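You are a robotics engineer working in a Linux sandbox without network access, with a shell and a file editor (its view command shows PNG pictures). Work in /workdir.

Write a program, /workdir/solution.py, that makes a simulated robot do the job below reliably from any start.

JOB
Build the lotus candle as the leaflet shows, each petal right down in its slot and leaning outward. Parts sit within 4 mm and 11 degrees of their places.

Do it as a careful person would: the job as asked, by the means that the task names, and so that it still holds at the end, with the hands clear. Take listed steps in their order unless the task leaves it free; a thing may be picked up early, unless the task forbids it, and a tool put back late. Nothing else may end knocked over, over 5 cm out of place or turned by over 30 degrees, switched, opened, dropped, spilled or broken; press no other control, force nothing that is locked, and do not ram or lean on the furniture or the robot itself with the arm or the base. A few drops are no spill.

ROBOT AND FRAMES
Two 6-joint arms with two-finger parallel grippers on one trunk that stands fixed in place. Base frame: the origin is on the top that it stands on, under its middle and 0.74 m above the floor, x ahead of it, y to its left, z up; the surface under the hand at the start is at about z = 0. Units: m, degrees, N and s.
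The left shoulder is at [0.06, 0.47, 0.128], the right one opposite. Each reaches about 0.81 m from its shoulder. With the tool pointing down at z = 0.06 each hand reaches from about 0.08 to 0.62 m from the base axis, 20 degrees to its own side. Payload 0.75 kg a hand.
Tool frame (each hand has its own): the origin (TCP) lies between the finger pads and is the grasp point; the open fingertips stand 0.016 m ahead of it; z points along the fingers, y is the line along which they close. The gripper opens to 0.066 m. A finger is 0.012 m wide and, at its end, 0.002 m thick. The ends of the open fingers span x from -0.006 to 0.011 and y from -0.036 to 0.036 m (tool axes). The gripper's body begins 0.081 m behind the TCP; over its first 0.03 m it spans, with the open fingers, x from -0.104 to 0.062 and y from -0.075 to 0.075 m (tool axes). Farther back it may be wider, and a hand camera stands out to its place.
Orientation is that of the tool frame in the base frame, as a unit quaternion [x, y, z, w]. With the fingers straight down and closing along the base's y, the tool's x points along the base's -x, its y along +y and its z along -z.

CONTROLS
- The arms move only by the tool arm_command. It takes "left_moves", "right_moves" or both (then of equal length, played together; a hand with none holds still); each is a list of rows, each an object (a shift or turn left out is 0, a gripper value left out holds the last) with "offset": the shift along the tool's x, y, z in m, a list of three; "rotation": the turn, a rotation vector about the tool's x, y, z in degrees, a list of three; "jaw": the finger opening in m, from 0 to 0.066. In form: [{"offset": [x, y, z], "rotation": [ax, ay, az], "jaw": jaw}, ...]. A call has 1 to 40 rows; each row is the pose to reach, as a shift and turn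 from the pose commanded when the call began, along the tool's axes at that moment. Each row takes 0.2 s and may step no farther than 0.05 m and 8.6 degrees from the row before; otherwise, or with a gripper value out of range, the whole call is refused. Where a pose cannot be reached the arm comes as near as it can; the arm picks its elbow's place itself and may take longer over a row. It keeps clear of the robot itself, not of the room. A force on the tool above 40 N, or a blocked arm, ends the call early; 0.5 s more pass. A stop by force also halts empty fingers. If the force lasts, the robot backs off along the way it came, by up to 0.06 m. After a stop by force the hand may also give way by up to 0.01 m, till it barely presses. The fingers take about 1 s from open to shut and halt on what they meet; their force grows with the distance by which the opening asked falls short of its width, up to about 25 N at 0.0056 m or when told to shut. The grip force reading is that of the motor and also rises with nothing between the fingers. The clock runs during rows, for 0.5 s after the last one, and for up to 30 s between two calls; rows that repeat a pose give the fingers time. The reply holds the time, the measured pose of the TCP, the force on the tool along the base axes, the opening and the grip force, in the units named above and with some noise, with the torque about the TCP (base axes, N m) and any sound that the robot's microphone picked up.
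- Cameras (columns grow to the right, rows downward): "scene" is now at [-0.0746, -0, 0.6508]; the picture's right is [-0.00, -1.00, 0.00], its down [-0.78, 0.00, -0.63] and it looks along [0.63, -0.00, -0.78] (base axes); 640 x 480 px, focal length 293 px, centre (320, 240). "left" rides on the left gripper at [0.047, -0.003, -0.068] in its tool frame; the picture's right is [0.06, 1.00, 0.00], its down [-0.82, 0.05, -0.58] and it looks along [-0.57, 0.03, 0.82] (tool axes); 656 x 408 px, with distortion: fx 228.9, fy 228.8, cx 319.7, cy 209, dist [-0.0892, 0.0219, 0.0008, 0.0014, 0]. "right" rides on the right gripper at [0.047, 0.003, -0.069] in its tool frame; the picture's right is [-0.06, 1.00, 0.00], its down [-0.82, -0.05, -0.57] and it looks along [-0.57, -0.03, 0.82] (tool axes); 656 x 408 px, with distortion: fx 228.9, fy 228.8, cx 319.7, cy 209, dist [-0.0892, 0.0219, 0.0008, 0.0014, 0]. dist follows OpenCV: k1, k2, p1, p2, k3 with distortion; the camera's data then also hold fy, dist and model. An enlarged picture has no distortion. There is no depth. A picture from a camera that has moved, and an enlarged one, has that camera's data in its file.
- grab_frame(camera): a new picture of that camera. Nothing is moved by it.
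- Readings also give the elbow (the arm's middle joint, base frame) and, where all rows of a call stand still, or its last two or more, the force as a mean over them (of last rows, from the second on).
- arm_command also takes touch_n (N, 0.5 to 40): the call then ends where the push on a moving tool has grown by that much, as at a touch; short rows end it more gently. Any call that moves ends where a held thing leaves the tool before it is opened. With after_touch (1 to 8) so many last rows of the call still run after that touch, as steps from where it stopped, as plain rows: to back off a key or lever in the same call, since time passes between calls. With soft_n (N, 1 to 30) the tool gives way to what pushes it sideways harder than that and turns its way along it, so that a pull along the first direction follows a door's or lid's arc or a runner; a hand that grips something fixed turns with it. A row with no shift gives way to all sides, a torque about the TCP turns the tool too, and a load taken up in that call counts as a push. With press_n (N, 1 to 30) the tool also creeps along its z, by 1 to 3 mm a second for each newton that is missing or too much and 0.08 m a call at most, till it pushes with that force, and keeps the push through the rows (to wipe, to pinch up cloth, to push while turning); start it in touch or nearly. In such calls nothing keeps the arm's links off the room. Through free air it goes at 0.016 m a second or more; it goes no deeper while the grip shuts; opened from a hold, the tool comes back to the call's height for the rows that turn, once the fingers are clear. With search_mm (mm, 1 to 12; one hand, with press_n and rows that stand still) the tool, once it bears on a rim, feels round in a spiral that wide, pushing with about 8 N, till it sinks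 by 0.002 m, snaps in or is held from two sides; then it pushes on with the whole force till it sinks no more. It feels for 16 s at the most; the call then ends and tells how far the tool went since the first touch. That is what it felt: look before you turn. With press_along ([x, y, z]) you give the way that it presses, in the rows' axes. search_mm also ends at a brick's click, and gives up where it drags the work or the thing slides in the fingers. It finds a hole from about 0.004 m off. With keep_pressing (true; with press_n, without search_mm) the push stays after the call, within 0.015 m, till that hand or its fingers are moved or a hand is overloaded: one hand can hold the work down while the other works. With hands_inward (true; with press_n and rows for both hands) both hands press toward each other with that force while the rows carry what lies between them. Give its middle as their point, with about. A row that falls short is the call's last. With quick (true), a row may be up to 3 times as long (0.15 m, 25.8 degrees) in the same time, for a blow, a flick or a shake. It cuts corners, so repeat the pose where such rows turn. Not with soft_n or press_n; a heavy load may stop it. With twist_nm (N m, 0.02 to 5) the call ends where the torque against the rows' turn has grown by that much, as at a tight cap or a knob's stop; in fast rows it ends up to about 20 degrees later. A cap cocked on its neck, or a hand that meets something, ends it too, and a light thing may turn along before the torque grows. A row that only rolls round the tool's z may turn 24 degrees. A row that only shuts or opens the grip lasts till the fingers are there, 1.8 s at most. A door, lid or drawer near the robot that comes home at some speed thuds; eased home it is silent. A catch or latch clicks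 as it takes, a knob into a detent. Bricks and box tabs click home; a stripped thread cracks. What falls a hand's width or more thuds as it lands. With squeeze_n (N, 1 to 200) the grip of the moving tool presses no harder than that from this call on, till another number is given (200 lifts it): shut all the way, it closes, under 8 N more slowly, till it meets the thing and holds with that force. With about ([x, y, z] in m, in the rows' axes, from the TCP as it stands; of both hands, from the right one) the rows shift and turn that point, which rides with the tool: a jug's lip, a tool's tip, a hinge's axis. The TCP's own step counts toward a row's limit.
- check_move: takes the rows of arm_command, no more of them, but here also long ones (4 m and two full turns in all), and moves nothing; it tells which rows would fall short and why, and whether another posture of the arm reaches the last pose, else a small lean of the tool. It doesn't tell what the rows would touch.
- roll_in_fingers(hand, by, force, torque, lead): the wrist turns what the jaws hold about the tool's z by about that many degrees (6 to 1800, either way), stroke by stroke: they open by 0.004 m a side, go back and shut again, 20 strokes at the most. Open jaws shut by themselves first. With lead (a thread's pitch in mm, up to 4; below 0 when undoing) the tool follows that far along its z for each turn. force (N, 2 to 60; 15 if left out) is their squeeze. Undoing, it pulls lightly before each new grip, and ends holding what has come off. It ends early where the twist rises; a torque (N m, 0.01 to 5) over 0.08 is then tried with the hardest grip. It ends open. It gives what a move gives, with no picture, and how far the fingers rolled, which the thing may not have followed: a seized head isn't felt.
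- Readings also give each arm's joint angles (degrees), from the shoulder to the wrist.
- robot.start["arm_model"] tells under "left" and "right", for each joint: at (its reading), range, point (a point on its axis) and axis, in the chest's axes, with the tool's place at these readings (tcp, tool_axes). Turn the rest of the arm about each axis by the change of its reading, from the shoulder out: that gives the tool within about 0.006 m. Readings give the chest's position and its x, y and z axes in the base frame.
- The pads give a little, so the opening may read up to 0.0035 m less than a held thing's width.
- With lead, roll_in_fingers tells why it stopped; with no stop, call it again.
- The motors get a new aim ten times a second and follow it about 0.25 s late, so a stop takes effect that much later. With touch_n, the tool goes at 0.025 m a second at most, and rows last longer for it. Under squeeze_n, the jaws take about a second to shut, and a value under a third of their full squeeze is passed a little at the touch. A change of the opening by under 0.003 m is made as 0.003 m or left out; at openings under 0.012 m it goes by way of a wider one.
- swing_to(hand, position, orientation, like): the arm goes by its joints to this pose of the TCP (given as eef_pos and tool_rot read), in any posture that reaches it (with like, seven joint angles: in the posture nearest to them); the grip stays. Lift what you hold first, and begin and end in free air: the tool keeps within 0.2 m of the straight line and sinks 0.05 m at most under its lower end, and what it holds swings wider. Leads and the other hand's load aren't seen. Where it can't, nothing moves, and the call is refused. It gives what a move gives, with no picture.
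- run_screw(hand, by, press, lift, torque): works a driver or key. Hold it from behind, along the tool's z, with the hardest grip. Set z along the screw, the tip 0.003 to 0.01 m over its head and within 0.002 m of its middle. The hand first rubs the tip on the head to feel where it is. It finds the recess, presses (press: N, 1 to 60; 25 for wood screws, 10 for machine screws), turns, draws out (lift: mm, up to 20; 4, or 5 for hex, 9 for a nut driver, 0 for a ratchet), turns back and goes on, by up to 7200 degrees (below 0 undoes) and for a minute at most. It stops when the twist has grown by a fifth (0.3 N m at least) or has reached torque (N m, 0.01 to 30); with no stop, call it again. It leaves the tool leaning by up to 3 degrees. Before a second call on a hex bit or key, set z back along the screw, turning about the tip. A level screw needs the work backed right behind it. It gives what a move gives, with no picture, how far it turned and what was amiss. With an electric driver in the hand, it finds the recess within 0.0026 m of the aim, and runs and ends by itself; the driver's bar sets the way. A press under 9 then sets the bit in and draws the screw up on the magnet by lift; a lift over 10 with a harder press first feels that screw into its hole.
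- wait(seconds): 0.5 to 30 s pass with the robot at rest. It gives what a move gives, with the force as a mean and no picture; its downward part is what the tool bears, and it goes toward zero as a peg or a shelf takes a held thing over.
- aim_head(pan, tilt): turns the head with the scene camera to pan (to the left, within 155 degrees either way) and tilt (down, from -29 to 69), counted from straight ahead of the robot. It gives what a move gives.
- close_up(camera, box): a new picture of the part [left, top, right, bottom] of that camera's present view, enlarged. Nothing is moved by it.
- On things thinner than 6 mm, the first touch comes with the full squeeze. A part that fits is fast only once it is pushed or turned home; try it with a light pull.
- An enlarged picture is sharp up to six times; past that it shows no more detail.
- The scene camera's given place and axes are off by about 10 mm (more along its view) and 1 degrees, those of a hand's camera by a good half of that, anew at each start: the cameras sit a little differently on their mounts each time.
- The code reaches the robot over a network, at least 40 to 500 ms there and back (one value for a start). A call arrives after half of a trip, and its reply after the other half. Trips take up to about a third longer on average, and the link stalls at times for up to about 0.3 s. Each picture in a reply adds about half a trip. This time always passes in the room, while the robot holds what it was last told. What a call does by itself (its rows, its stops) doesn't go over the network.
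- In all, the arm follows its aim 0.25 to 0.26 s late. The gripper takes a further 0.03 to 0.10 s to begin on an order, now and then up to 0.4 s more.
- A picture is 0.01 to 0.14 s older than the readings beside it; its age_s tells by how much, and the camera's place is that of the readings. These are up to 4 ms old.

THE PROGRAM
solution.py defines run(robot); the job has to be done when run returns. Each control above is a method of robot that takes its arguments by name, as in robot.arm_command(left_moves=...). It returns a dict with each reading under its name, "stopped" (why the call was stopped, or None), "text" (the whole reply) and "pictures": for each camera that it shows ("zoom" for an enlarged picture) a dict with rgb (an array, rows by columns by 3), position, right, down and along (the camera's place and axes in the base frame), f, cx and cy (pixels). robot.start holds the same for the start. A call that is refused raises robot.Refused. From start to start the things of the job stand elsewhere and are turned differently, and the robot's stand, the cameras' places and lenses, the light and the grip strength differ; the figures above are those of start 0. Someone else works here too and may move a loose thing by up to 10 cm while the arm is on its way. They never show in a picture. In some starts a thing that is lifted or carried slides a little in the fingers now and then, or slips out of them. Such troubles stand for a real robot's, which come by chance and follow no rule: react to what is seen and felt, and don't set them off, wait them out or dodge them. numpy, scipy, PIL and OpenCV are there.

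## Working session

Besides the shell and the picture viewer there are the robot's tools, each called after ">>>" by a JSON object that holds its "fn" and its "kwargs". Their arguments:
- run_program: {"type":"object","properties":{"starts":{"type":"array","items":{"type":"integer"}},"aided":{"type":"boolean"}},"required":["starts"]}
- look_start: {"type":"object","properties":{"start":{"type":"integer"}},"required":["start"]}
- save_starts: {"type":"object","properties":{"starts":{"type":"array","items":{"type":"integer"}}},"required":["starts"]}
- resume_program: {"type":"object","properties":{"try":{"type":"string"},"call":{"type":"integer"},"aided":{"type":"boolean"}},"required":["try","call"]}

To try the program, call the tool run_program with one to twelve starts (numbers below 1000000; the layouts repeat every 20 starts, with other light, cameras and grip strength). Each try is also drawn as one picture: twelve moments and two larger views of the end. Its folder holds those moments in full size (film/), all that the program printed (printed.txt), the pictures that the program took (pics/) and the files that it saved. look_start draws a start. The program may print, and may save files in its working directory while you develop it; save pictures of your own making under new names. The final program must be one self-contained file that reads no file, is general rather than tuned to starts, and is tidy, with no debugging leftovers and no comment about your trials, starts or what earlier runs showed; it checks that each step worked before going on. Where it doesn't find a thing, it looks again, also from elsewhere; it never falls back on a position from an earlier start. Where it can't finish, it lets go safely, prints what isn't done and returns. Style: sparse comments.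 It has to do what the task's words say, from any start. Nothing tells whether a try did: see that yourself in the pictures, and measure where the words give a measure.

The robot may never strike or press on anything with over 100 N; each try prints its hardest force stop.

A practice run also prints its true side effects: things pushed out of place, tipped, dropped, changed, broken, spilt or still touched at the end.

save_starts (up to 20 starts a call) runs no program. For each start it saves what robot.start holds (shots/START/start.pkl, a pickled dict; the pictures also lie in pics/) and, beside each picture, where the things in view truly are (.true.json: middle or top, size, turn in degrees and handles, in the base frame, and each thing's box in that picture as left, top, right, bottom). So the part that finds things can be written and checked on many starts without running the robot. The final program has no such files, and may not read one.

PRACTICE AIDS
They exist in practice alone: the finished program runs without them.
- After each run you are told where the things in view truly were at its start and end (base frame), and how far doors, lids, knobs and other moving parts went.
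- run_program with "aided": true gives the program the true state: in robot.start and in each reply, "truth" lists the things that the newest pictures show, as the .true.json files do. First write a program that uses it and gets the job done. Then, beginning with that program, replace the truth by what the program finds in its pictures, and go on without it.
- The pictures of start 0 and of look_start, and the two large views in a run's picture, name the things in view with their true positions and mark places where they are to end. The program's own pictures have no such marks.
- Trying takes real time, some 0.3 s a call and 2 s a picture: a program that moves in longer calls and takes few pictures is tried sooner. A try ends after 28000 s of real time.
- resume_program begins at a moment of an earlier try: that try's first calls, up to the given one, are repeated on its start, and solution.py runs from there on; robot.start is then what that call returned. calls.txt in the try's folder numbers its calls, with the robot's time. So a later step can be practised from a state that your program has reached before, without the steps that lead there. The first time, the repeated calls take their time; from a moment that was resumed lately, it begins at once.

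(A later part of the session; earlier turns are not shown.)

```bash
cd /workdir && cat src/find.py src/room.py
```

```text
# ---------------------------------------------------------------- finding things in pictures

def patches(mask):
    """The mask's connected patches, largest first."""
    count, labels, stats, _ = cv2.connectedComponentsWithStats(mask.astype(np.uint8))
    for label in 1 + np.argsort(-stats[1:, cv2.CC_STAT_AREA])[:60]:
        x, y, w, h, _ = stats[label]
        yield np.argwhere(labels[y:y + h, x:x + w] == label)[:, ::-1] + [x, y]


def on_table(point, inside=0.0):
    half_width = 0.6 if point[0] > 0.12 else 0.5
    return -0.14 + inside < point[0] < 0.76 - inside and abs(point[1]) < half_width - inside


def area_of(view, pixels, z):
    point = view.on_level(pixels.mean(0), z)
    return point, len(pixels) / view.scale(point) ** 2


def spot_base(view):
    """Roughly where the green of the base is, or None."""
    green = cv2.morphologyEx((view.share("green") > 0.6).astype(np.uint8), cv2.MORPH_OPEN, disc(1))
    paler = view.rgb[..., 1] > 60
    for pixels in patches(cv2.morphologyEx(green * paler, cv2.MORPH_CLOSE, disc(int(view.f / 50)))):
        point, area = area_of(view, pixels, 0.035)
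        if on_table(point) and 0.003 < area < 0.04:
            return point * [1, 1, 0]
    return None


def fit_base(model, view, guess, turns, reach):
    """The best fit of the base, turned from the guess by one of the angles and shifted by up to reach (mm)."""
    tries = sorted((slide(model, view, guess @ rz(angle * DEG), reach) for angle in turns), key=lambda t: -t[1])
    reaches = [r for r in (8, 6, 6, 5, 4, 3, 2, 1.5, 1, 0.6, 0.4) if r <= reach / 2]
    return max((align(model, [view], pose, Prior(pose, 20, 6), reaches) for pose, _ in tries[:3]), key=lambda f: f.score)


def level_prior(pose, mm, degrees, frame=None):
    return Prior(pose, [mm, mm, 0.3], [0.2, 0.2, degrees], frame)


def find_racks(view):
    racks = []
    wood = cv2.morphologyEx((view.share("wood") > 0.5).astype(np.uint8), cv2.MORPH_OPEN, disc(2))
    for pixels in patches(wood):
        point, area = area_of(view, pixels, RACK_TOP)
        if on_table(point) and 0.008 < area < 0.07:
            plan = view.on_level(pixels, RACK_TOP)[:, :2] / MM
            centre, _, angle = cv2.minAreaRect(plan.astype(np.float32))
            pose = shift(*np.array(centre) * MM) @ rz(angle * DEG)
            fit = align(RACK, [view], pose, level_prior(pose, 30, 15), [20, 14, 10, 6, 4, 2, 1.5])
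            if fit.score > 0.35:
                racks.append(fit.pose)
    return racks


def find_leaflet(view, base):
    pose, score = shift(base[0, 3] + 0.22, base[1, 3]), 0.0
    for step, count, reach in [(6, 6, 160), (2, 3, 25), (0.7, 3, 6)]:
        tries = [slide(LEAFLET, view, pose @ rz(i * step * DEG), reach) for i in range(-count, count + 1)]
        pose, score = max(tries, key=lambda t: t[1])
    return pose if score > 0.12 else None


def outline_points(shape, view, pose):
    corners = view.project(shape.corners, pose)
    zoom = 60 / max(np.ptp(corners, axis=(0, 1)).max(), 1)
    origin = corners.min((0, 1))
    inner = cv2.erode(shape.draw((corners - origin) * zoom + 2, (65, 65)), disc(1))
    return (np.argwhere(inner)[:, ::-1] - 2) / zoom + origin


def filling(shape, view, pose):
    """The share of the silhouette that has the shape's colour."""
    inside = outline_points(shape, view, pose)
    inside = inside[view.shows(inside) & ~view.hides(inside, view.depth(apply(pose, shape.middle)) + 8 * MM)]
    return float(np.mean(view.read(view.share(shape.kind), inside) > 0.4)) if len(inside) > 10 else 0.0


def foot_hidden(shape, view, pose):
    """Whether the rack's wood shows where the lowest part of the shape should."""
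    upper = shape.draw(view.project(np.maximum(shape.corners, [-1, -1, 8 * MM]), pose), view.covered.shape)
    foot = cv2.erode(shape.mask(view, pose), disc(2)) > (upper | view.covered)
    return foot.sum() > 30 and view.share("wood")[foot].sum() > 1.5 * view.share(shape.kind)[foot].sum()


class Finder:
    """Explains the patches of one colour in a view by poses of the shape."""

    cell = 1.5 * MM

    def __init__(self, view, shape, room, known):
        self.view, self.shape, self.room = view, shape, room
        self.floor, self.tops = room.floor(0.0), room.floor(0.0)
        for part in known:
            self.tops.add_points(apply(part.pose, part.shape.skin), 1)
        colour = cv2.morphologyEx((view.share(shape.kind) > 0.5).astype(np.uint8), cv2.MORPH_OPEN, disc(1))
        self.image = colour.astype(np.float32) * 2 - 1
        self.image[view.covered > 0] = 0
        if room.leaflet is not None and room.behind_leaflet(view.pose[:3, 3]) < 0:
            self.image[view.hull(apply(room.leaflet, LEAFLET.points)) > 0] = 0
        for part in (part for part in known if part.shape is shape):
            self.explain(shape, part.pose, 2.5)
        view.learn(known)
        self.image[(view.known < 9) & (self.image < 0)] = -0.2

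    def explain(self, shape, pose, rim):
        reach = int(rim * MM * self.view.scale(pose[:3, 3]) + 0.5)
        hidden = cv2.dilate(shape.mask(self.view, pose), disc(min(max(reach, 1), 12))) > 0
        self.image[hidden & (self.image > 0)] = 0

    def anchors(self):
        """The thickest points of the unexplained patches, thickest first."""
        depth = cv2.distanceTransform((self.image > 0).astype(np.uint8), cv2.DIST_L2, 3)
        for pixels in patches(self.image > 0):
            point, area = area_of(self.view, pixels, 0.02)
            thick = depth[pixels[:, 1], pixels[:, 0]]
            if on_table(point) and 1.5e-4 < area < 0.012 and thick.max() > 2.5 * MM * self.view.scale(point):
                yield pixels[thick.argmax()].astype(float)

    def families(self, anchor):
        """Groups of trial poses, each with whether it stands in a slot and whether it is free to tilt."""
        shape, point = self.shape, self.view.on_level(anchor, 0.03)
        turned = [rz(angle * DEG) for angle in range(0, 360, 15)]
        for rack in self.room.racks if shape.kind in RINGS else []:
            if np.abs(apply(inv(rack), point)[:2]).max() < 0.125:
                stands = [rz(heading(rack) + i * 90 * DEG) @ ry(shape.lean) for i in range(4)]
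                yield [shape.resting(T, RACK_FLOOR) for T in stands], True, False
        seats = [self.room.seat(slot) for slot in self.room.free_slots(shape.kind)] if self.room.over_base(point) else []
        if seats:
            yield [shift(z=seat[2, 3]) @ rz(heading(seat)) @ ry(shape.lean) for seat in seats], True, False
        around = self.floor.at(self.view.on_level(anchor, 0.015) + circle(12) * 0.02)
        levels = sorted({float(around.min()), float(min(around.max(), TIERS[-1][1]))})
        yield [shape.resting(T @ ry(pitch), z) for T in turned for pitch in shape.flat for z in levels], False, False
        tips = [rz(2 * math.pi * i / n) @ rx(angle * DEG) @ rz(-2 * math.pi * i / n)
                for angle, n in ((22, 6), (45, 8), (70, 10)) for i in range(n)]
        for level in [sum(levels) / len(levels)] + [0.03, 0.045, 0.06, 0.01] * self.room.over_base(point):
            yield [shape.resting(T @ tip @ ry(pitch), level)
                   for T in turned[::2] for tip in tips for pitch in shape.flat], False, True

    def best_poses(self, anchor, trials, count):
        view, shape = self.view, self.shape
        step = self.cell * view.scale(view.on_level(anchor, 0.02))
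        half, play = 38, 14
        line = np.arange(-half - play, half + play + 1) * step
        grid = anchor + np.stack(np.meshgrid(line, line), -1)
        crop = view.read(self.image, grid) * view.shows(grid)
        ranked = []
        for trial in trials:
            centre = apply(trial, shape.cloud).mean(0)
            pose = moved(trial, view.on_level(anchor, centre[2]) - centre)
            inside = shape.draw((view.project(shape.corners, pose) - anchor) / step + half, (2 * half + 1,) * 2)
            template = 1.5 * inside.astype(np.float32) - 0.5 * cv2.dilate(inside, disc(2)).astype(np.float32)
            _, score, _, place = cv2.minMaxLoc(cv2.matchTemplate(crop, template, cv2.TM_CCORR))
            goal = view.on_level(anchor + (np.array(place) - play) * step, centre[2])
            ranked.append((score, moved(trial, goal - centre)))
        chosen = []
        for _, pose in sorted(ranked, key=lambda t: -t[0]):
            if len(chosen) < count and all(gap(pose, other)[1] > 28 * DEG for other in chosen):
                chosen.append(pose)
        return chosen

    def fit(self, pose, sunk, free, views):
        shape = self.shape
        frame = shift(*apply(pose, shape.middle))
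        prior = Prior(pose, 12, 20, frame) if free else Prior(pose, [12, 12, 1], [1, 1, 15], frame)
        with shape.above(shape.depth + MM if sunk else -1):
            fit = align(shape, views, pose, prior, [8, 6, 4, 3, 2, 1.5, 1, 0.6][0 if free else 2:])
            if len(views) == 2:
                a, b = (align(shape, [view], fit.pose, Prior(fit.pose, 3, 2, frame), [3, 2, 1, 0.6]) for view in views)
                far, turned = gap(a.pose @ shift(*shape.middle), b.pose @ shift(*shape.middle))
                score = (a.score + b.score) / 2 - max(far / (10 * MM) - 0.4, 0) - max(turned / (20 * DEG) - 0.2, 0)
                if score > fit.score:
                    fit.pose, fit.score = blend(a.pose, b.pose, 0.5), score
        fit.score *= np.mean([filling(shape, view, fit.pose) for view in views]) / (0.85 if sunk else 1)
        return fit

    def rate(self, pose, sunk, free, views):
        """The part fitted from that pose on, and its score, which is lower if it floats or sinks in."""
        fit = self.fit(pose, sunk, free, views)
        points = apply(fit.pose, self.shape.cloud)
        over_floor, over_all = (np.percentile(points[:, 2] - h.at(points), 3) * (not sunk) for h in (self.floor, self.tops))
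        score = fit.score - 0.05 * free - 20 * max(-over_floor - 3 * MM, 0) - 5 * max(over_all - 6 * MM, 0)
        return Part(self.shape, fit.pose, sunk and not self.room.over_base(fit.pose[:3, 3])), score

    def part_at(self, anchor, views, enough):
        """The part that fits best there, and its score."""
        found = [(None, 0.0)]
        for trials, sunk, free in self.families(anchor):
            poses = self.best_poses(anchor, trials, 1 if sunk else 6 if free else 3)
            found += [self.rate(pose, sunk, free, views) for pose in poses]
            found.sort(key=lambda pair: -pair[1])
            if found[0][1] > enough:
                return found[0]
        found += [self.rate(part.pose @ flip, False, True, views)
                  for part, _ in found[:2] if part for flip in self.shape.flips]
        return max(found, key=lambda pair: pair[1])

    def parts(self):
        found = []
        for _ in range(24):
            anchor = next(self.anchors(), None)
            if anchor is None:
                break
            part, score = self.part_at(anchor, [self.view], 0.72)
            if score > 0.3:
                found.append((part, score))
                self.explain(part.shape, part.pose, 3)
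            reach = int(14 * MM * self.view.scale(self.view.on_level(anchor, 0.02)))
            cv2.circle(self.image, tuple(anchor.astype(int)), reach, 0.0, -1)
        return found


# ---------------------------------------------------------------- the hand and what it must clear

FINGER = stack([(16, -4, 8, 0, 2), (0, -8.5, 12.5, 0.8, 8), (-38, -26, 23, 3, 25), (-50, -31, 31, 3, 29),
                (-70, -27, 27, 3, 33)])
FINGER_POINTS = surface(FINGER, 5.5 * MM)
HAND_POINTS = np.vstack([surface(stack([(low, *plan), (high, *plan)]), 10 * MM) for low, high, *plan in [
    (-104, -68, -41, 35, -81, 81), (-100, -65, 35, 67, -16, 16), (-140, -92, -112, -41, -30, 30),
    (-240, -104, -38, 38, -38, 38)]])
PAD_MIDDLE, FINGERTIP = 2 * MM, 16 * MM


def both_sides(points, opening):
    points = points + [0, opening / 2, 0]
    return np.stack([points, points * [1, -1, 1]])


def finger_points(opening):
    return both_sides(FINGER_POINTS, opening).reshape(-1, 3)


class Part:
    """A petal or the candle. It stands in a rack or in a slot of the base, or else it is loose."""

    def __init__(self, shape, pose, racked=False):
        self.shape, self.pose, self.racked = shape, pose, racked
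        self.slot = None
        self.examined = False
        self.failures = 0

    @property
    def middle(self):
        return apply(self.pose, self.shape.middle)

    @property
    def sunk(self):
        return self.racked or self.slot is not None


class Heights:
    """The top of whatever stands at each millimetre of the table."""

    corner = np.array([-0.3, -0.85])
    size = np.array([1200, 1700])

    def __init__(self, grid=None):
        self.grid = np.zeros(self.size[::-1], np.float32) if grid is None else grid

    def cells(self, points):
        return ((points[..., :2] - self.corner) / MM + 0.5).astype(np.int32).clip(0, self.size - 1)

    def at(self, points):
        cells = self.cells(np.asarray(points))
        return self.grid[cells[..., 1], cells[..., 0]]

    def clearance(self, points):
        return (points[..., 2] - self.at(points)).min(-1)

    def grown(self, margin):
        size = 2 * int(margin / MM) + 1
        grid = cv2.dilate(self.grid, np.ones((size, size), np.uint8))
        return Heights(grid + np.float32(margin) * (grid > 0))

    def window(self, cells, rim):
        low, high = np.maximum(cells.min(0) - rim, 0), cells.max(0) + rim + 1
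        return self.grid[low[1]:high[1], low[0]:high[0]], cells - low

    def add_prism(self, outline, top):
        window, cells = self.window(self.cells(outline), 0)
        np.maximum(window, cv2.fillConvexPoly(np.zeros_like(window), cells, top), out=window)

    def add_points(self, points, grow):
        window, cells = self.window(self.cells(points), grow)
        layer = np.zeros_like(window)
        np.maximum.at(layer, (cells[:, 1], cells[:, 0]), points[:, 2] + grow * MM)
        np.maximum(window, cv2.dilate(layer, disc(grow)), out=window)


class Room:
    def __init__(self, shoulders):
        self.shoulders = shoulders
        self.base = self.leaflet = None
        self.racks, self.parts = [], []
        self.vain = []  # tool poses not to be tried again, each with the turn that counts as the same
        self.clutter = 62 * MM

    @property
    def seated(self):
        return {part.slot: part for part in self.parts if part.slot}

    def seat(self, slot, base=None):
        """Where the foot of a part belongs."""
        return (self.base if base is None else base) @ slot_pose(*slot) @ shift(z=-SHAPES[slot[0]].depth)

    @staticmethod
    def sits(pose, seat, height):
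        """Whether a part stands upright in that seat, at most that far above it."""
        miss = inv(seat) @ pose
        return norm(miss[:2, 3]) < 3 * MM and -4 * MM < miss[2, 3] < height and tilt(miss) < 9 * DEG

    def is_vain(self, tool):
        return any(norm((tool - other)[:3, 3]) < 7 * MM and gap(tool, other)[1] < turned for other, turned in self.vain)

    def over_base(self, point, beyond=0.0):
        return norm((point - self.base[:3, 3])[:2]) < TIERS[0][0] + beyond

    def strays(self, without=None):
        """The parts that lie loose on the base, topmost first."""
        loose = [part for part in self.parts if not part.sunk and part is not without and self.over_base(part.middle)]
        return sorted(loose, key=lambda part: -part.middle[2])

    def free_slots(self, kind):
        return [(kind, i) for i in range(RINGS[kind][0] if kind in RINGS else 1) if (kind, i) not in self.seated]

    def slot_of(self, part):
        for slot in self.free_slots(part.shape.kind):
            facing = slot[0] == "wax" or gap(self.seat(slot), part.pose)[1] < 10 * DEG
            if facing and self.sits(part.pose, self.seat(slot), 2 * MM):
                return slot
        return None

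    @staticmethod
    def settled(part, pose):
        """The pose, brought down or up onto the table or a rack where it nearly lies on one."""
        if part.sunk:
            return pose
        lowest = apply(pose, part.shape.corners)[..., 2].min()
        level = min((0.0, RACK_TOP), key=lambda z: abs(z - lowest))
        return moved(pose, [0, 0, level - lowest]) if abs(level - lowest) < 3.5 * MM else pose

    def behind_leaflet(self, points):
        """How far the points lie behind the plane of the leaning leaflet."""
        if self.leaflet is None:
            return np.full(np.shape(points)[:-1], -NEVER)
        return apply(inv(self.leaflet), points) @ unit(np.cross([0, 1, 0], LEAFLET.corners[1, 0] - LEAFLET.corners[0, 0]))

    def out_from_under(self, points):
        """The sideways shift that frees these points from under the leaflet."""
        behind = points[self.behind_leaflet(points) > 4 * MM]
        if not len(behind):
            return np.zeros(3)
        x, y, _ = apply(inv(self.leaflet), behind).T
        back, half, _ = LEAFLET.corners[1, 2]
        far = half + 10 * MM - np.abs(y).min() if x.min() < back + 0.02 else 0.0
        return self.leaflet[:3, 1] * np.sign(y.mean()) * max(far, 0.0)

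    def move_base(self, base):
        for part in self.seated.values():
            part.pose = base @ inv(self.base) @ part.pose
        self.base = base

    def floor(self, grow=2 * MM):
        """Heights of what a part may lie on, widened by grow."""
        heights = Heights()
        for radius, top in TIERS:
            heights.add_prism(apply(self.base, circle(48) * (radius + grow)), top)
        for rack in self.racks:
            heights.add_prism(apply(rack, RACK.corners[0] + np.sign(RACK.corners[0]) * grow), RACK_TOP)
        for radius, top in [(55 * MM, 0.12), (34 * MM, 1.0)]:
            heights.add_prism(circle(24) * (radius + grow), top)
        for shoulder in self.shoulders:
            heights.add_prism(apply(rz(22.5 * DEG), circle(8) * (112 * MM + grow)) + shoulder, 14 * MM)
            heights.add_prism(stack([(0, -260, 0, -70, 70)])[0] + shoulder, 0.08)
            for radius, top in [(70 * MM, 0.09), (48 * MM, 0.2)]:
                heights.add_prism(circle(24) * (radius + grow) + shoulder, top)
        return heights

    def fixtures(self, grow=2 * MM):
        """Heights of the floor and the leaflet; until the table has been surveyed, clutter may stand all over it."""
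        heights = Heights(np.maximum(self.floor(grow).grid, self.clutter, dtype=np.float32))
        back, half, top = LEAFLET.corners[1, 2]
        for share in np.linspace(0.01, 1, 60) if self.leaflet is not None else []:
            plan = np.array([[share * back - 10 * MM - 2 * grow, half + 2 * grow, 0], [back + 0.02, half + 2 * grow, 0]])
            heights.add_prism(apply(self.leaflet, np.vstack([plan, plan[::-1] * [1, -1, 1]])), share * top + grow)
        return heights

    def heights(self, without=None, grow=2 * MM):
        """Heights of everything. With no margin asked for, seated parts may be brushed, as they have play."""
        heights = self.fixtures(grow)
        for part in self.parts:
            if part is not without:
                doubt = 0 if part.slot or part.examined else 2
                give = 4 * MM if part.slot and not grow else 0.0
                heights.add_points(apply(part.pose, part.shape.skin) - [0, 0, give], max(round(grow / MM), 1) + doubt)
                if part.shape.kind == "wax":
                    heights.add_points(apply(part.pose, [[0, 0, part.shape.height + 10 * MM]]), 5)
        return heights
```

```bash
cd /workdir && cat src/x1.py src/x2.py src/dev.py build.sh; cat src/view.py
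```

```text
# ---- experiment: let parts fall on the way
_follow = Arm.follow
X = {}
def xfollow(self, *legs, **k):
    j = JOB[0]
    if not X:
        rng = X['rng'] = np.random.default_rng(int(abs(sum(j.link.robot.start['left_eef_pos'])) * 1e6))
        X['at'] = {int(n): int(rng.choice([0, 0, 1, 1, 2])) for n in (rng.integers(2, 9), rng.integers(9, 14), rng.integers(14, 18))}
    n = len(j.room.seated)
    if j.held and j.held.arm is self and j.seating_now is not None:
        j.seating_now += 1
        if X['at'].get(n) == j.seating_now - 1:
            k = X['at'].pop(n)
            pts = []
            for path, pace in legs: pts += timed(self.kin, [pts[-1] if pts else self.q] + list(path), pace)
            _follow(self, (pts[:max(int(len(pts) * X['rng'].uniform(.1, 1)), 1)], min(l[1] for l in legs)))
            P = self.pose @ inv(j.held.grip.pose)
            _print('DROP', j.held.part.shape.kind, n, 'leg', k, np.round(P[:3, 3] * 1e3), 'from base %.0f' % (norm((P - j.room.base)[:2, 3]) * 1e3))
            say('DROP'); self.set_jaw(j.held.grip.opening); self.set_jaw(0.0)
            self.lose_command('dropped')
    return _follow(self, *legs, **k)
Arm.follow = xfollow
Job.seating_now = None
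_seat = Job.seat
def xseat(self, *a):
    self.seating_now = 0
    try: return _seat(self, *a)
    finally: self.seating_now = None
Job.seat = xseat


# ---- experiment: what does the robot refuse near its foot
def xbuild(self):
    for arm in self.arms: arm.swing(PARK)
    self.calibrate(); self.eyes.survey()
    room = self.room
    p = [p for p in room.parts if p.shape.kind == 'pink' and not p.racked][0]
    self.examine(p)
    p = [p for p in room.parts if p.shape.kind == 'pink' and not p.racked][0]
    arm = self.arms[1]
    keep = room.parts
    room.parts = [q for q in keep if q is p or q.shape.kind != 'pink']
    g = globals(); real = g['leeway']; g['leeway'] = lambda *a: real(*a) + .03
    pl = Planner(room, self.arms, True)
    hs = sorted(filter(None, (pl.pick(arm, p, gr, p) for gr in GRIPS['pink'])), key=lambda h: h.cost)
    g['leeway'] = real; room.parts = keep
    data = []
    def ask(qs, jaw):
        rows = arm.rows([q - arm.offset for q in qs])
        if len(rows) < len(qs): return 'fall short: skipped'
        for r in rows: r['jaw'] = float(jaw)
        text = self.link.call('check_move', right_moves=rows)['text']
        data.append((arm.command.copy(), [q - arm.offset for q in qs], jaw, text, len(rows)))
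        return text
    for side in (0, 1):
        T = shift(.26, -.47, .2) @ DOWN
        q = arm.solve(T); q[5] = (-60, 60)[side] * DEG
        self.travel(arm, q); arm.swing(q)
        for h in hs[:0]:
            T = h.source @ h.grip.pose
            qs = [arm.solve(X, 0) for X in (moved(T, [.04, 0, .12]), T @ shift(z=-STANDOFF), T)]
            if qs[0] is None or (qs[2][5] > 0) != side or not side: continue
            t = ask(qs, h.grip.opening)
            _print('w%d k%.1f c%.1f sp%.1f lw%.0f t%.0f' % (h.grip.width * 1e3, h.grip.cost, h.cost, h.grip.spare() * 1e3, 1e3 * leeway(arm, qs[2], h.grip.opening), 180 - tilt(T) / DEG), 'ok' if 'fall short' not in t else t[29:38] + t[t.find('short by'):][8:16])
        rng = np.random.default_rng(side); n = 0
        while n < 350:
            a, r, z = rng.uniform(-20, 110) * DEG, rng.uniform(.09, .19), rng.uniform(.01, .06)
            way = np.array([math.cos(a), math.sin(a), 0]); b = rng.uniform(0, 2 * math.pi)
            T = shift(*(arm.kin.shoulder * [1, 1, 0] + way * r + [0, 0, z])) @ rz(b) @ rx(rng.uniform(0, 45) * DEG) @ rz(rng.uniform(0, 2 * math.pi)) @ DOWN
            qs = [arm.solve(X, .03) for X in (moved(T, way * .09), T)]
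            jaw = rng.choice([.013, .05, .066])
            if any(q is None for q in qs) or abs(qs[0][5] - q[5]) > 2 or abs(qs[1][5] - q[5]) > 2 or not -.03 < leeway(arm, qs[1], jaw) < .02: continue
            ask(qs, jaw); n += 1
    pickle.dump(data, open('checks.pkl', 'wb'))
Job.build = xbuild


# ---- development only
import pickle, time, traceback
LOG = []
def _sh(T):
    return '[%.1f %.1f %.1f|%.1f %.1f %.1f]' % (*(T[:3, 3] * 1e3), *(Rotation.from_matrix(T[:3, :3]).as_euler('ZYX') / DEG))
def _shv(T):
    v = to_vector(T); return '[%.1f %.1f %.1f|%.1f %.1f %.1f]' % (*(v[:3] * 1e3), *(v[3:] / DEG))
OUT = []
JOB = []
def say(*a):
    j = JOB[0]
    OUT.append('%6.1f #%d ' % (j.link.reading['time_s'], CALLS[0]) + ' '.join(str(x) for x in a))
CALLS = [0]
_print = print
def print(*a):
    say('>>', *a)
    if 'seated (' not in a[0]: _print(*a)
def wrap_method(cls, name, after=None, before=None):
    old = getattr(cls, name)
    def new(self, *a, **k):
        if before: before(self, *a, **k)
        t = time.process_time()
        r = old(self, *a, **k)
        if after: after(self, r, time.process_time() - t, *a, **k)
        return r
    setattr(cls, name, new)
def _call(self, r, t, name, **k):
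    CALLS[0] += 1
    snd = [l for l in r.get('text', '').split('\n') if any(w in l.lower() for w in ('sound', 'heard', 'short', 'reach', 'thud'))]
    if r.get('stopped') or snd: say('CALL', name, r.get('stopped'), snd)
wrap_method(Link, 'call', _call)
_vinit = View.__init__
def _view(self, picture, *a, **k):
    _vinit(self, picture, *a, **k)
    self.n = len(LOG)
    p = dict(picture); p['rgb'] = cv2.imencode('.jpg', picture['rgb'][..., ::-1], [1, 96])[1]
    LOG.append(dict(p=p, view=self.pose, cast=self.cast, call=CALLS[0], room=_room(JOB[0].room), fits=[]))
View.__init__ = _view
def _room(r):
    return dict(base=r.base, leaflet=r.leaflet, racks=list(r.racks), parts=[(p.shape.kind, p.pose, p.racked, p.slot, p.examined) for p in r.parts])
def _hand(self, v, t, arm, *a, **k):
    LOG[v.n].update(covered=cv2.imencode('.png', v.covered)[1], side=arm.side, tool=arm.pose, opening=arm.opening)
wrap_method(Eyes, 'hand', _hand)
def _fp(self, f, t, v, part, prior, *a, **k):
    LOG[v.n]['fits'].append((part.shape.kind, f.pose)); C = shift(*part.shape.middle)
    say('  v%d part %.2f n%d' % (v.n, f.score, f.count), _shv(inv(part.pose @ C) @ f.pose @ C))
wrap_method(Eyes, 'fit_part', _fp)
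def _fs(self, f, t, v, *a, **k):
    LOG[v.n]['fits'].append(('base', f.pose)); say('  v%d base %.2f n%d' % (v.n, f.score, f.count), _shv(inv(self.room.base) @ f.pose))
wrap_method(Eyes, 'fit_slots', _fs); wrap_method(Eyes, 'fit_flower', _fs)
def _add(self, r, t, arm, v, f): say('  v%d cal %s %.2f' % (v.n, arm.side, f.score), np.round(arm.offset / DEG, 1), 'misfit %.1f' % np.median(self.misfits()))
wrap_method(Calibration, 'add', _add)
wrap_method(Job, 'calibrate', lambda s, r, t: say('calibrated', r, _sh(s.room.base)))
wrap_method(Eyes, 'survey', lambda s, r, t: say('survey %.0fs v%d' % (t, len(LOG) - 1), len(s.room.racks), ' '.join('%s%s(%d,%d)' % (p.shape.kind[:2], 'R' if p.racked else 'L', *(p.middle[:2] * 1e3)) for p in s.room.parts if not p.slot), 'seated', len(s.room.seated)))
def _id(s, r, t, views, *a):
    if r: [LOG[v.n]['fits'].append((r.shape.kind, r.pose)) for v in views]
    say('identify %.0fs' % t, [v.n for v in views], r and (_sh(r.pose), r.racked))
wrap_method(Eyes, 'identify', _id)
wrap_method(Finder, 'part_at', lambda s, r, t, a, views, e: len(views) > 1 and say('   part_at %.2f' % r[1]))
wrap_method(Planner, 'next_hop', lambda s, h, t, *a: say('plan %.0fs' % t, h and 'w%d %s %s %s->%s p%d k%.1f c%.1f open%d' % (h.grip.width * 1e3, h.arm.side, 'R' if h.part.racked else 'L', _sh(h.source), h.slot or ('table', h.goal), h.grip.pitch / DEG, h.grip.cost, h.cost, (h.grip.opening - h.grip.width) * 1e3 + .5)))
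def _sj(s, r, t, o, **k): say('  jaw %.1f -> %.1f' % (o * 1e3, s.opening * 1e3))
wrap_method(Arm, 'set_jaw', _sj)
def _gl(s, r, t, goal, *a, **k):
    e = (s.pose - goal)[:3, 3] * 1e3
    if norm(e) > 1: say('  glide miss', np.round(e, 1))
wrap_method(Arm, 'glide', lambda s, r, t, goal, *a, **k: norm((s.pose - goal)[:3, 3]) > .002 and _gl(s, r, t, goal))
MOVES = []
def _f0(s, *legs, **k): MOVES.append(dict(side=s.side, start=s.q, goal=legs[-1][0][-1], pace=legs[-1][1], legs=[l[0] for l in legs], learned=s.learned.copy(), learn=k.get('learn', True), call=CALLS[0]))
wrap_method(Arm, 'follow', lambda s, r, t, *a, **k: MOVES[-1].update(end=s.q, offset=s.offset), _f0)
_sits = Room.sits
def sits(pose, seat, h):
    r = _sits(pose, seat, h)
    if norm((pose - seat)[:3, 3]) < .02: say('  sits', r, _shv(inv(seat) @ pose))
    return r
Room.sits = staticmethod(sits)
for n in ('seat', 'lay', 'set_down', 'recover', 'search', 'follow_base', 'examine', 'push', 'make_room'):
    wrap_method(Job, n, before=lambda s, *a, n=n, **k: say(n, a[0] if n == 'seat' else _sh(a[0]) if n == 'lay' else ''))
_jinit = Job.__init__
def _job(self, robot):
    _jinit(self, robot); JOB.append(self)
Job.__init__ = _job
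_run = run
def run(robot):
    try:
        _run(robot)
    except Exception:
        _print(traceback.format_exc()[-1500:])
    finally:
        j = JOB[0]; _print('time %.0f calls %d seated %d' % (j.link.reading['time_s'], CALLS[0], len(j.room.seated)))
        open('dev.txt', 'w').write('\n'.join(OUT) + '\n')
        pickle.dump(dict(log=LOG, moves=MOVES, room=_room(j.room), arms={a.side: (a.offset, a.mount, a.cast) for a in j.arms}), open('log.pkl', 'wb'))
#!/bin/bash
# ./build.sh [dev [extra]]
cd /workdir/src && cat geo.py kin.py view.py base.py shape.py room.py find.py arm.py calib.py plan.py route.py eyes.py job.py ${1:+dev.py} ${2:+$2.py} > ../solution.py && cd .. && python -c "import ast;ast.parse(open('solution.py').read())" && wc -l solution.py


# ---------------------------------------------------------------- pictures

# Hues are log(red / green), log(blue / green) after white balance, with their spreads.
HUES = {
    "blue": ((-0.43, 0.165), (0.13, 0.07)),
    "pink": ((0.49, 0.06), (0.13, 0.07)),
    "white": ((0.045, -0.135), (0.04, 0.05)),
    "green": ((-0.125, -0.22), (0.055, 0.075)),
    "wood": ((0.27, -0.27), (0.08, 0.08)),
    "wax": ((0.25, -0.72), (0.12, 0.2)),
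    "grey": ((-0.015, 0.03), (0.04, 0.045)),
}
CLIPPED = 246


def disc(radius):
    return cv2.getStructuringElement(cv2.MORPH_ELLIPSE, (2 * radius + 1, 2 * radius + 1))


def given_pose(picture):
    U, _, V = np.linalg.svd(np.c_[picture["right"], picture["down"], picture["along"]])
    T = shift(*picture["position"])
    T[:3, :3] = U @ V
    return T


def hue_of(colours, cast):
    logs = np.log(colours + 4.0)
    return logs[..., 0] - logs[..., 1] - cast[0], logs[..., 2] - logs[..., 1] - cast[1]


def share_of(kind, colours, cast):
    """How likely these colours are of that kind, from 0 to 1."""
    a, b = hue_of(colours, cast)
    light = colours.mean(-1)
    usual = np.clip(light.sum() / max(light.size, 1), 30, 130)
    grain = (3.0 / (light + 4.0)) ** 2
    total, own = 1e-4, 0.0
    for name, ((a0, b0), (sa, sb)) in HUES.items():
        da, db, bright = a - a0, b - b0, 1.0
        if name == "white":
            red, green = (colours[..., i] > np.maximum(colours[..., 2] + 8, CLIPPED) for i in (0, 1))
            da, db = da * ~(red & (green | (da < 0))), db * ~(green & (db > 0))
            bright = np.clip(light / usual * 5 - 2.2, 0, 1)
        like = bright * np.exp(-0.5 * (da ** 2 / (sa * sa + grain) + db ** 2 / (sb * sb + grain)))
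        total = total + like
        if name == kind:
            own = like
    return own / total


class View:
    """An undistorted picture with the camera's pose in the room."""

    def __init__(self, picture, pose, cast, joints=None):
        self.rgb = cv2.GaussianBlur(picture["rgb"].astype(np.float32), (0, 0), 0.8)
        self.f = picture["f"]
        self.centre = np.array([picture["cx"], picture["cy"]]) - 0.5
        self.size = np.array(self.rgb.shape[1::-1])
        self.joints = joints
        self.pose = pose
        self.cast = cast
        self.covered = np.zeros(self.rgb.shape[:2], np.uint8)
        self.shares = {}
        self.known = None

    def share(self, kind):
        if kind == "paper" and kind not in self.shares:
            self.shares[kind] = np.log(self.rgb.mean(2) + 10)
        if kind not in self.shares:
            share = share_of(kind, self.rgb, self.cast).astype(np.float32)
            self.shares[kind] = cv2.medianBlur(share, 5) if kind == "white" else share
        return self.shares[kind]

    def pixels(self, local):
        return local[..., :2] / np.maximum(local[..., 2:], 5 * MM) * self.f + self.centre

    def project(self, points, pose=None):
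        T = inv(self.pose)
        return self.pixels(apply(T if pose is None else T @ pose, points))

    def on_level(self, pixels, z):
        rays = np.insert((np.asarray(pixels, float) - self.centre) / self.f, 2, 1.0, axis=-1) @ self.pose[:3, :3].T
        return self.pose[:3, 3] + rays * ((z - self.pose[2, 3]) / np.minimum(rays[..., 2:], -0.05))

    def scale(self, point):
        return self.f / max(self.depth(point), 0.03)

    def read(self, image, pixels, smooth=True):
        grid = np.asarray(pixels, np.float32)
        flat = np.resize(grid, (-(-grid[..., 0].size // 512), 512, 2))
        if not flat.size:
            return np.zeros(grid.shape[:-1] + image.shape[2:], image.dtype)
        got = cv2.remap(image, flat, None, cv2.INTER_LINEAR if smooth else cv2.INTER_NEAREST,
                        borderMode=cv2.BORDER_REPLICATE)
        return got.reshape(-1, *image.shape[2:])[:grid[..., 0].size].reshape(grid.shape[:-1] + image.shape[2:])

    def hull(self, points):
        """The mask of a convex body, given by points all along its edges."""
        local = apply(inv(self.pose), points)
        pixels = self.pixels(local[local[:, 2] > 10 * MM]).clip(-9000, 9000).astype(np.int32)
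        mask = np.zeros_like(self.covered)
        return cv2.fillConvexPoly(mask, cv2.convexHull(pixels), 1) if len(pixels) else mask

    def cover(self, points):
        self.covered |= self.hull(points)

    def shows(self, pixels):
        inside = np.all((pixels > 3) & (pixels < self.size - 4), axis=-1)
        return inside & (self.read(self.covered, pixels, False) == 0)

    def depth(self, points):
        return (points - self.pose[:3, 3]) @ self.pose[:3, 2]

    def learn(self, parts):
        """Notes the depth of these parts wherever they show, since they hide what lies behind."""
        self.known = np.full(self.covered.shape, 9.0, np.float32)
        for part in (part for part in parts if self.depth(part.middle) > 0.06):
            points = apply(part.pose, part.shape.skin)
            x, y = (self.project(points) + 0.5).astype(int).clip(0, self.size - 1).T
            layer = np.full_like(self.known, 9.0)
            np.minimum.at(layer, (y, x), self.depth(points))
            layer = cv2.erode(layer, disc(int(2 * MM * self.scale(part.middle)) + 1))
            self.known = np.where(self.share(part.shape.kind) > 0.3, np.minimum(self.known, layer), self.known)

    def hides(self, pixels, depths):
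        return np.zeros(len(pixels), bool) if self.known is None else self.read(self.known, pixels, False) < depths

    def across(self, pose, points, tangents, outward):
        """Pixels of edge points, and the picture's unit normals that point outward there."""
        at = self.project(points, pose)
        along = unit(self.project(points + tangents * 0.1 * MM, pose) - at)
        normals = along[:, ::-1] * [1, -1]
        side = np.sum(normals * (self.project(points + outward * 0.1 * MM, pose) - at), axis=1)
        return at, normals * np.where(side < 0, -1, 1)[:, None]

    def profile(self, image, at, normals, steps):
        return self.read(image, at[:, None] + normals[:, None] * np.asarray(steps)[..., None])


# ---------------------------------------------------------------- fitting models to edges

def search_steps(reach):
    count = int(min(max(reach / 0.5, 3), 24))
    return np.linspace(-reach, reach, 2 * count + 1)


def best_step(response, steps):
    """Place and height of each row's best peak, nearer ones preferred."""
    rows = np.arange(len(response))
    i = np.clip((response * (1 - 0.35 * (steps / steps[-1]) ** 2)).argmax(1), 1, len(steps) - 2)
    i = np.clip(i + (response[rows, i + 1] > response[rows, i]) - (response[rows, i - 1] > response[rows, i]),
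                1, len(steps) - 2)
    a, b, c = response[rows, i - 1], response[rows, i], response[rows, i + 1]
    fine = np.clip(0.5 * (a - c) / np.minimum(a - 2 * b + c, -1e-9), -1, 1)
    return steps[i] + fine * (steps[1] - steps[0]), np.where((b >= a) & (b >= c), b, 0.0)


class Edges:
    """Model points and the picture's edges found for them; weights of 0 mark those not found."""

    def __init__(self, view, points, at, normals, offsets, weights):
        self.view, self.points, self.normals, self.weights = view, points, normals, weights
        self.targets = at + normals * offsets[:, None]

    def linearise(self, pose):
        T = inv(self.view.pose) @ pose
        local = apply(T, self.points)
        miss = np.sum((self.view.pixels(local) - self.targets) * self.normals, axis=1)
        slope = np.c_[self.normals, -np.sum(self.normals * local[:, :2], axis=1) / local[:, 2]]
        slope = (slope * (self.view.f / local[:, 2:])) @ T[:3, :3]
        return miss, np.c_[slope, np.cross(self.points, slope)]


class Prior:
    """Where a thing is expected; the spreads (mm, degrees) hold along the axes of a frame."""

    def __init__(self, pose, mm, degrees, frame=None):
        self.pose = pose
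        self.frame = shift(*pose[:3, 3]) if frame is None else frame
        self.weights = 1 / np.r_[np.ones(3) * mm * MM, np.ones(3) * degrees * DEG]

    def linearise(self, pose):
        miss = to_vector(inv(self.frame) @ pose @ inv(self.pose) @ self.frame)
        A = inv(self.frame) @ pose
        J = np.zeros((6, 6))
        J[:3, :3] = J[3:, 3:] = A[:3, :3]
        J[:3, 3:] = np.cross(A[:3, 3], A[:3, :3].T).T
        return miss * self.weights, J * self.weights[:, None]


class Fit:
    def __init__(self, pose, score, count, information):
        self.pose, self.score, self.count, self.information = pose, score, count, information


def align(model, views, pose, prior, reaches):
    """Draws the model's edges onto those of the views, searching ever less far (mm)."""
    for reach in reaches:
        scales = [view.scale(pose[:3, 3]) * MM for view in views]
        found = [model.match(view, pose, max(reach * scale, 1.5), reach < 0.9) for view, scale in zip(views, scales)]
        for _ in range(3):
            miss, J = prior.linearise(pose)
            H, g = J.T @ J, J.T @ miss
            information, hits = np.zeros((6, 6)), 0.0
            for edges, scale in zip(found, scales):
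                miss, J = edges.linearise(pose)
                width = max(0.3 * reach * scale, 0.5)
                w = edges.weights / (1 + (miss / width) ** 2) / (2 * width) ** 2
                information += J.T @ (J * w[:, None])
                g += J.T @ (miss * w)
                hits += np.sum((edges.weights > 0.2) & (np.abs(miss) < max(0.45 * scale, 1.0)))
            pose = pose @ to_pose(-np.linalg.solve(H + information, g))
    count = sum(len(edges.points) for edges in found)
    return Fit(pose, hits / max(count, 20), count, information)


def slide(model, view, pose, reach):
    """The level shift, within reach (mm), that lays the model's outline best over the picture."""
    at, normals, image = model.outline(view, pose)
    scale = view.scale(pose[:3, 3]) * MM
    step = max(1.0, 0.8 * scale, reach * scale / 30)
    soft = cv2.GaussianBlur(image, (0, 0), step)
    slope = np.dstack([cv2.Sobel(soft, cv2.CV_32F, 1, 0), cv2.Sobel(soft, cv2.CV_32F, 0, 1)]) * step / 8
    line = np.arange(-int(reach * scale / step) - 1, int(reach * scale / step) + 2) * step
    shifts = np.stack(np.meshgrid(line, line), -1).reshape(-1, 2)
    pick = np.linspace(0, len(at) - 1, min(len(at), 120)).astype(int)
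    where = at[pick] + shifts[:, None]
    response = -np.sum(view.read(slope, where) * normals[pick], axis=-1) * view.shows(where)
    score = np.tanh(response * 8).sum(1) / max(len(pick), 1)
    middle = view.project(pose[:3, 3])
    goal = view.on_level(middle + shifts[score.argmax()], pose[2, 3])
    return moved(pose, goal - view.on_level(middle, pose[2, 3])), float(score.max())
```

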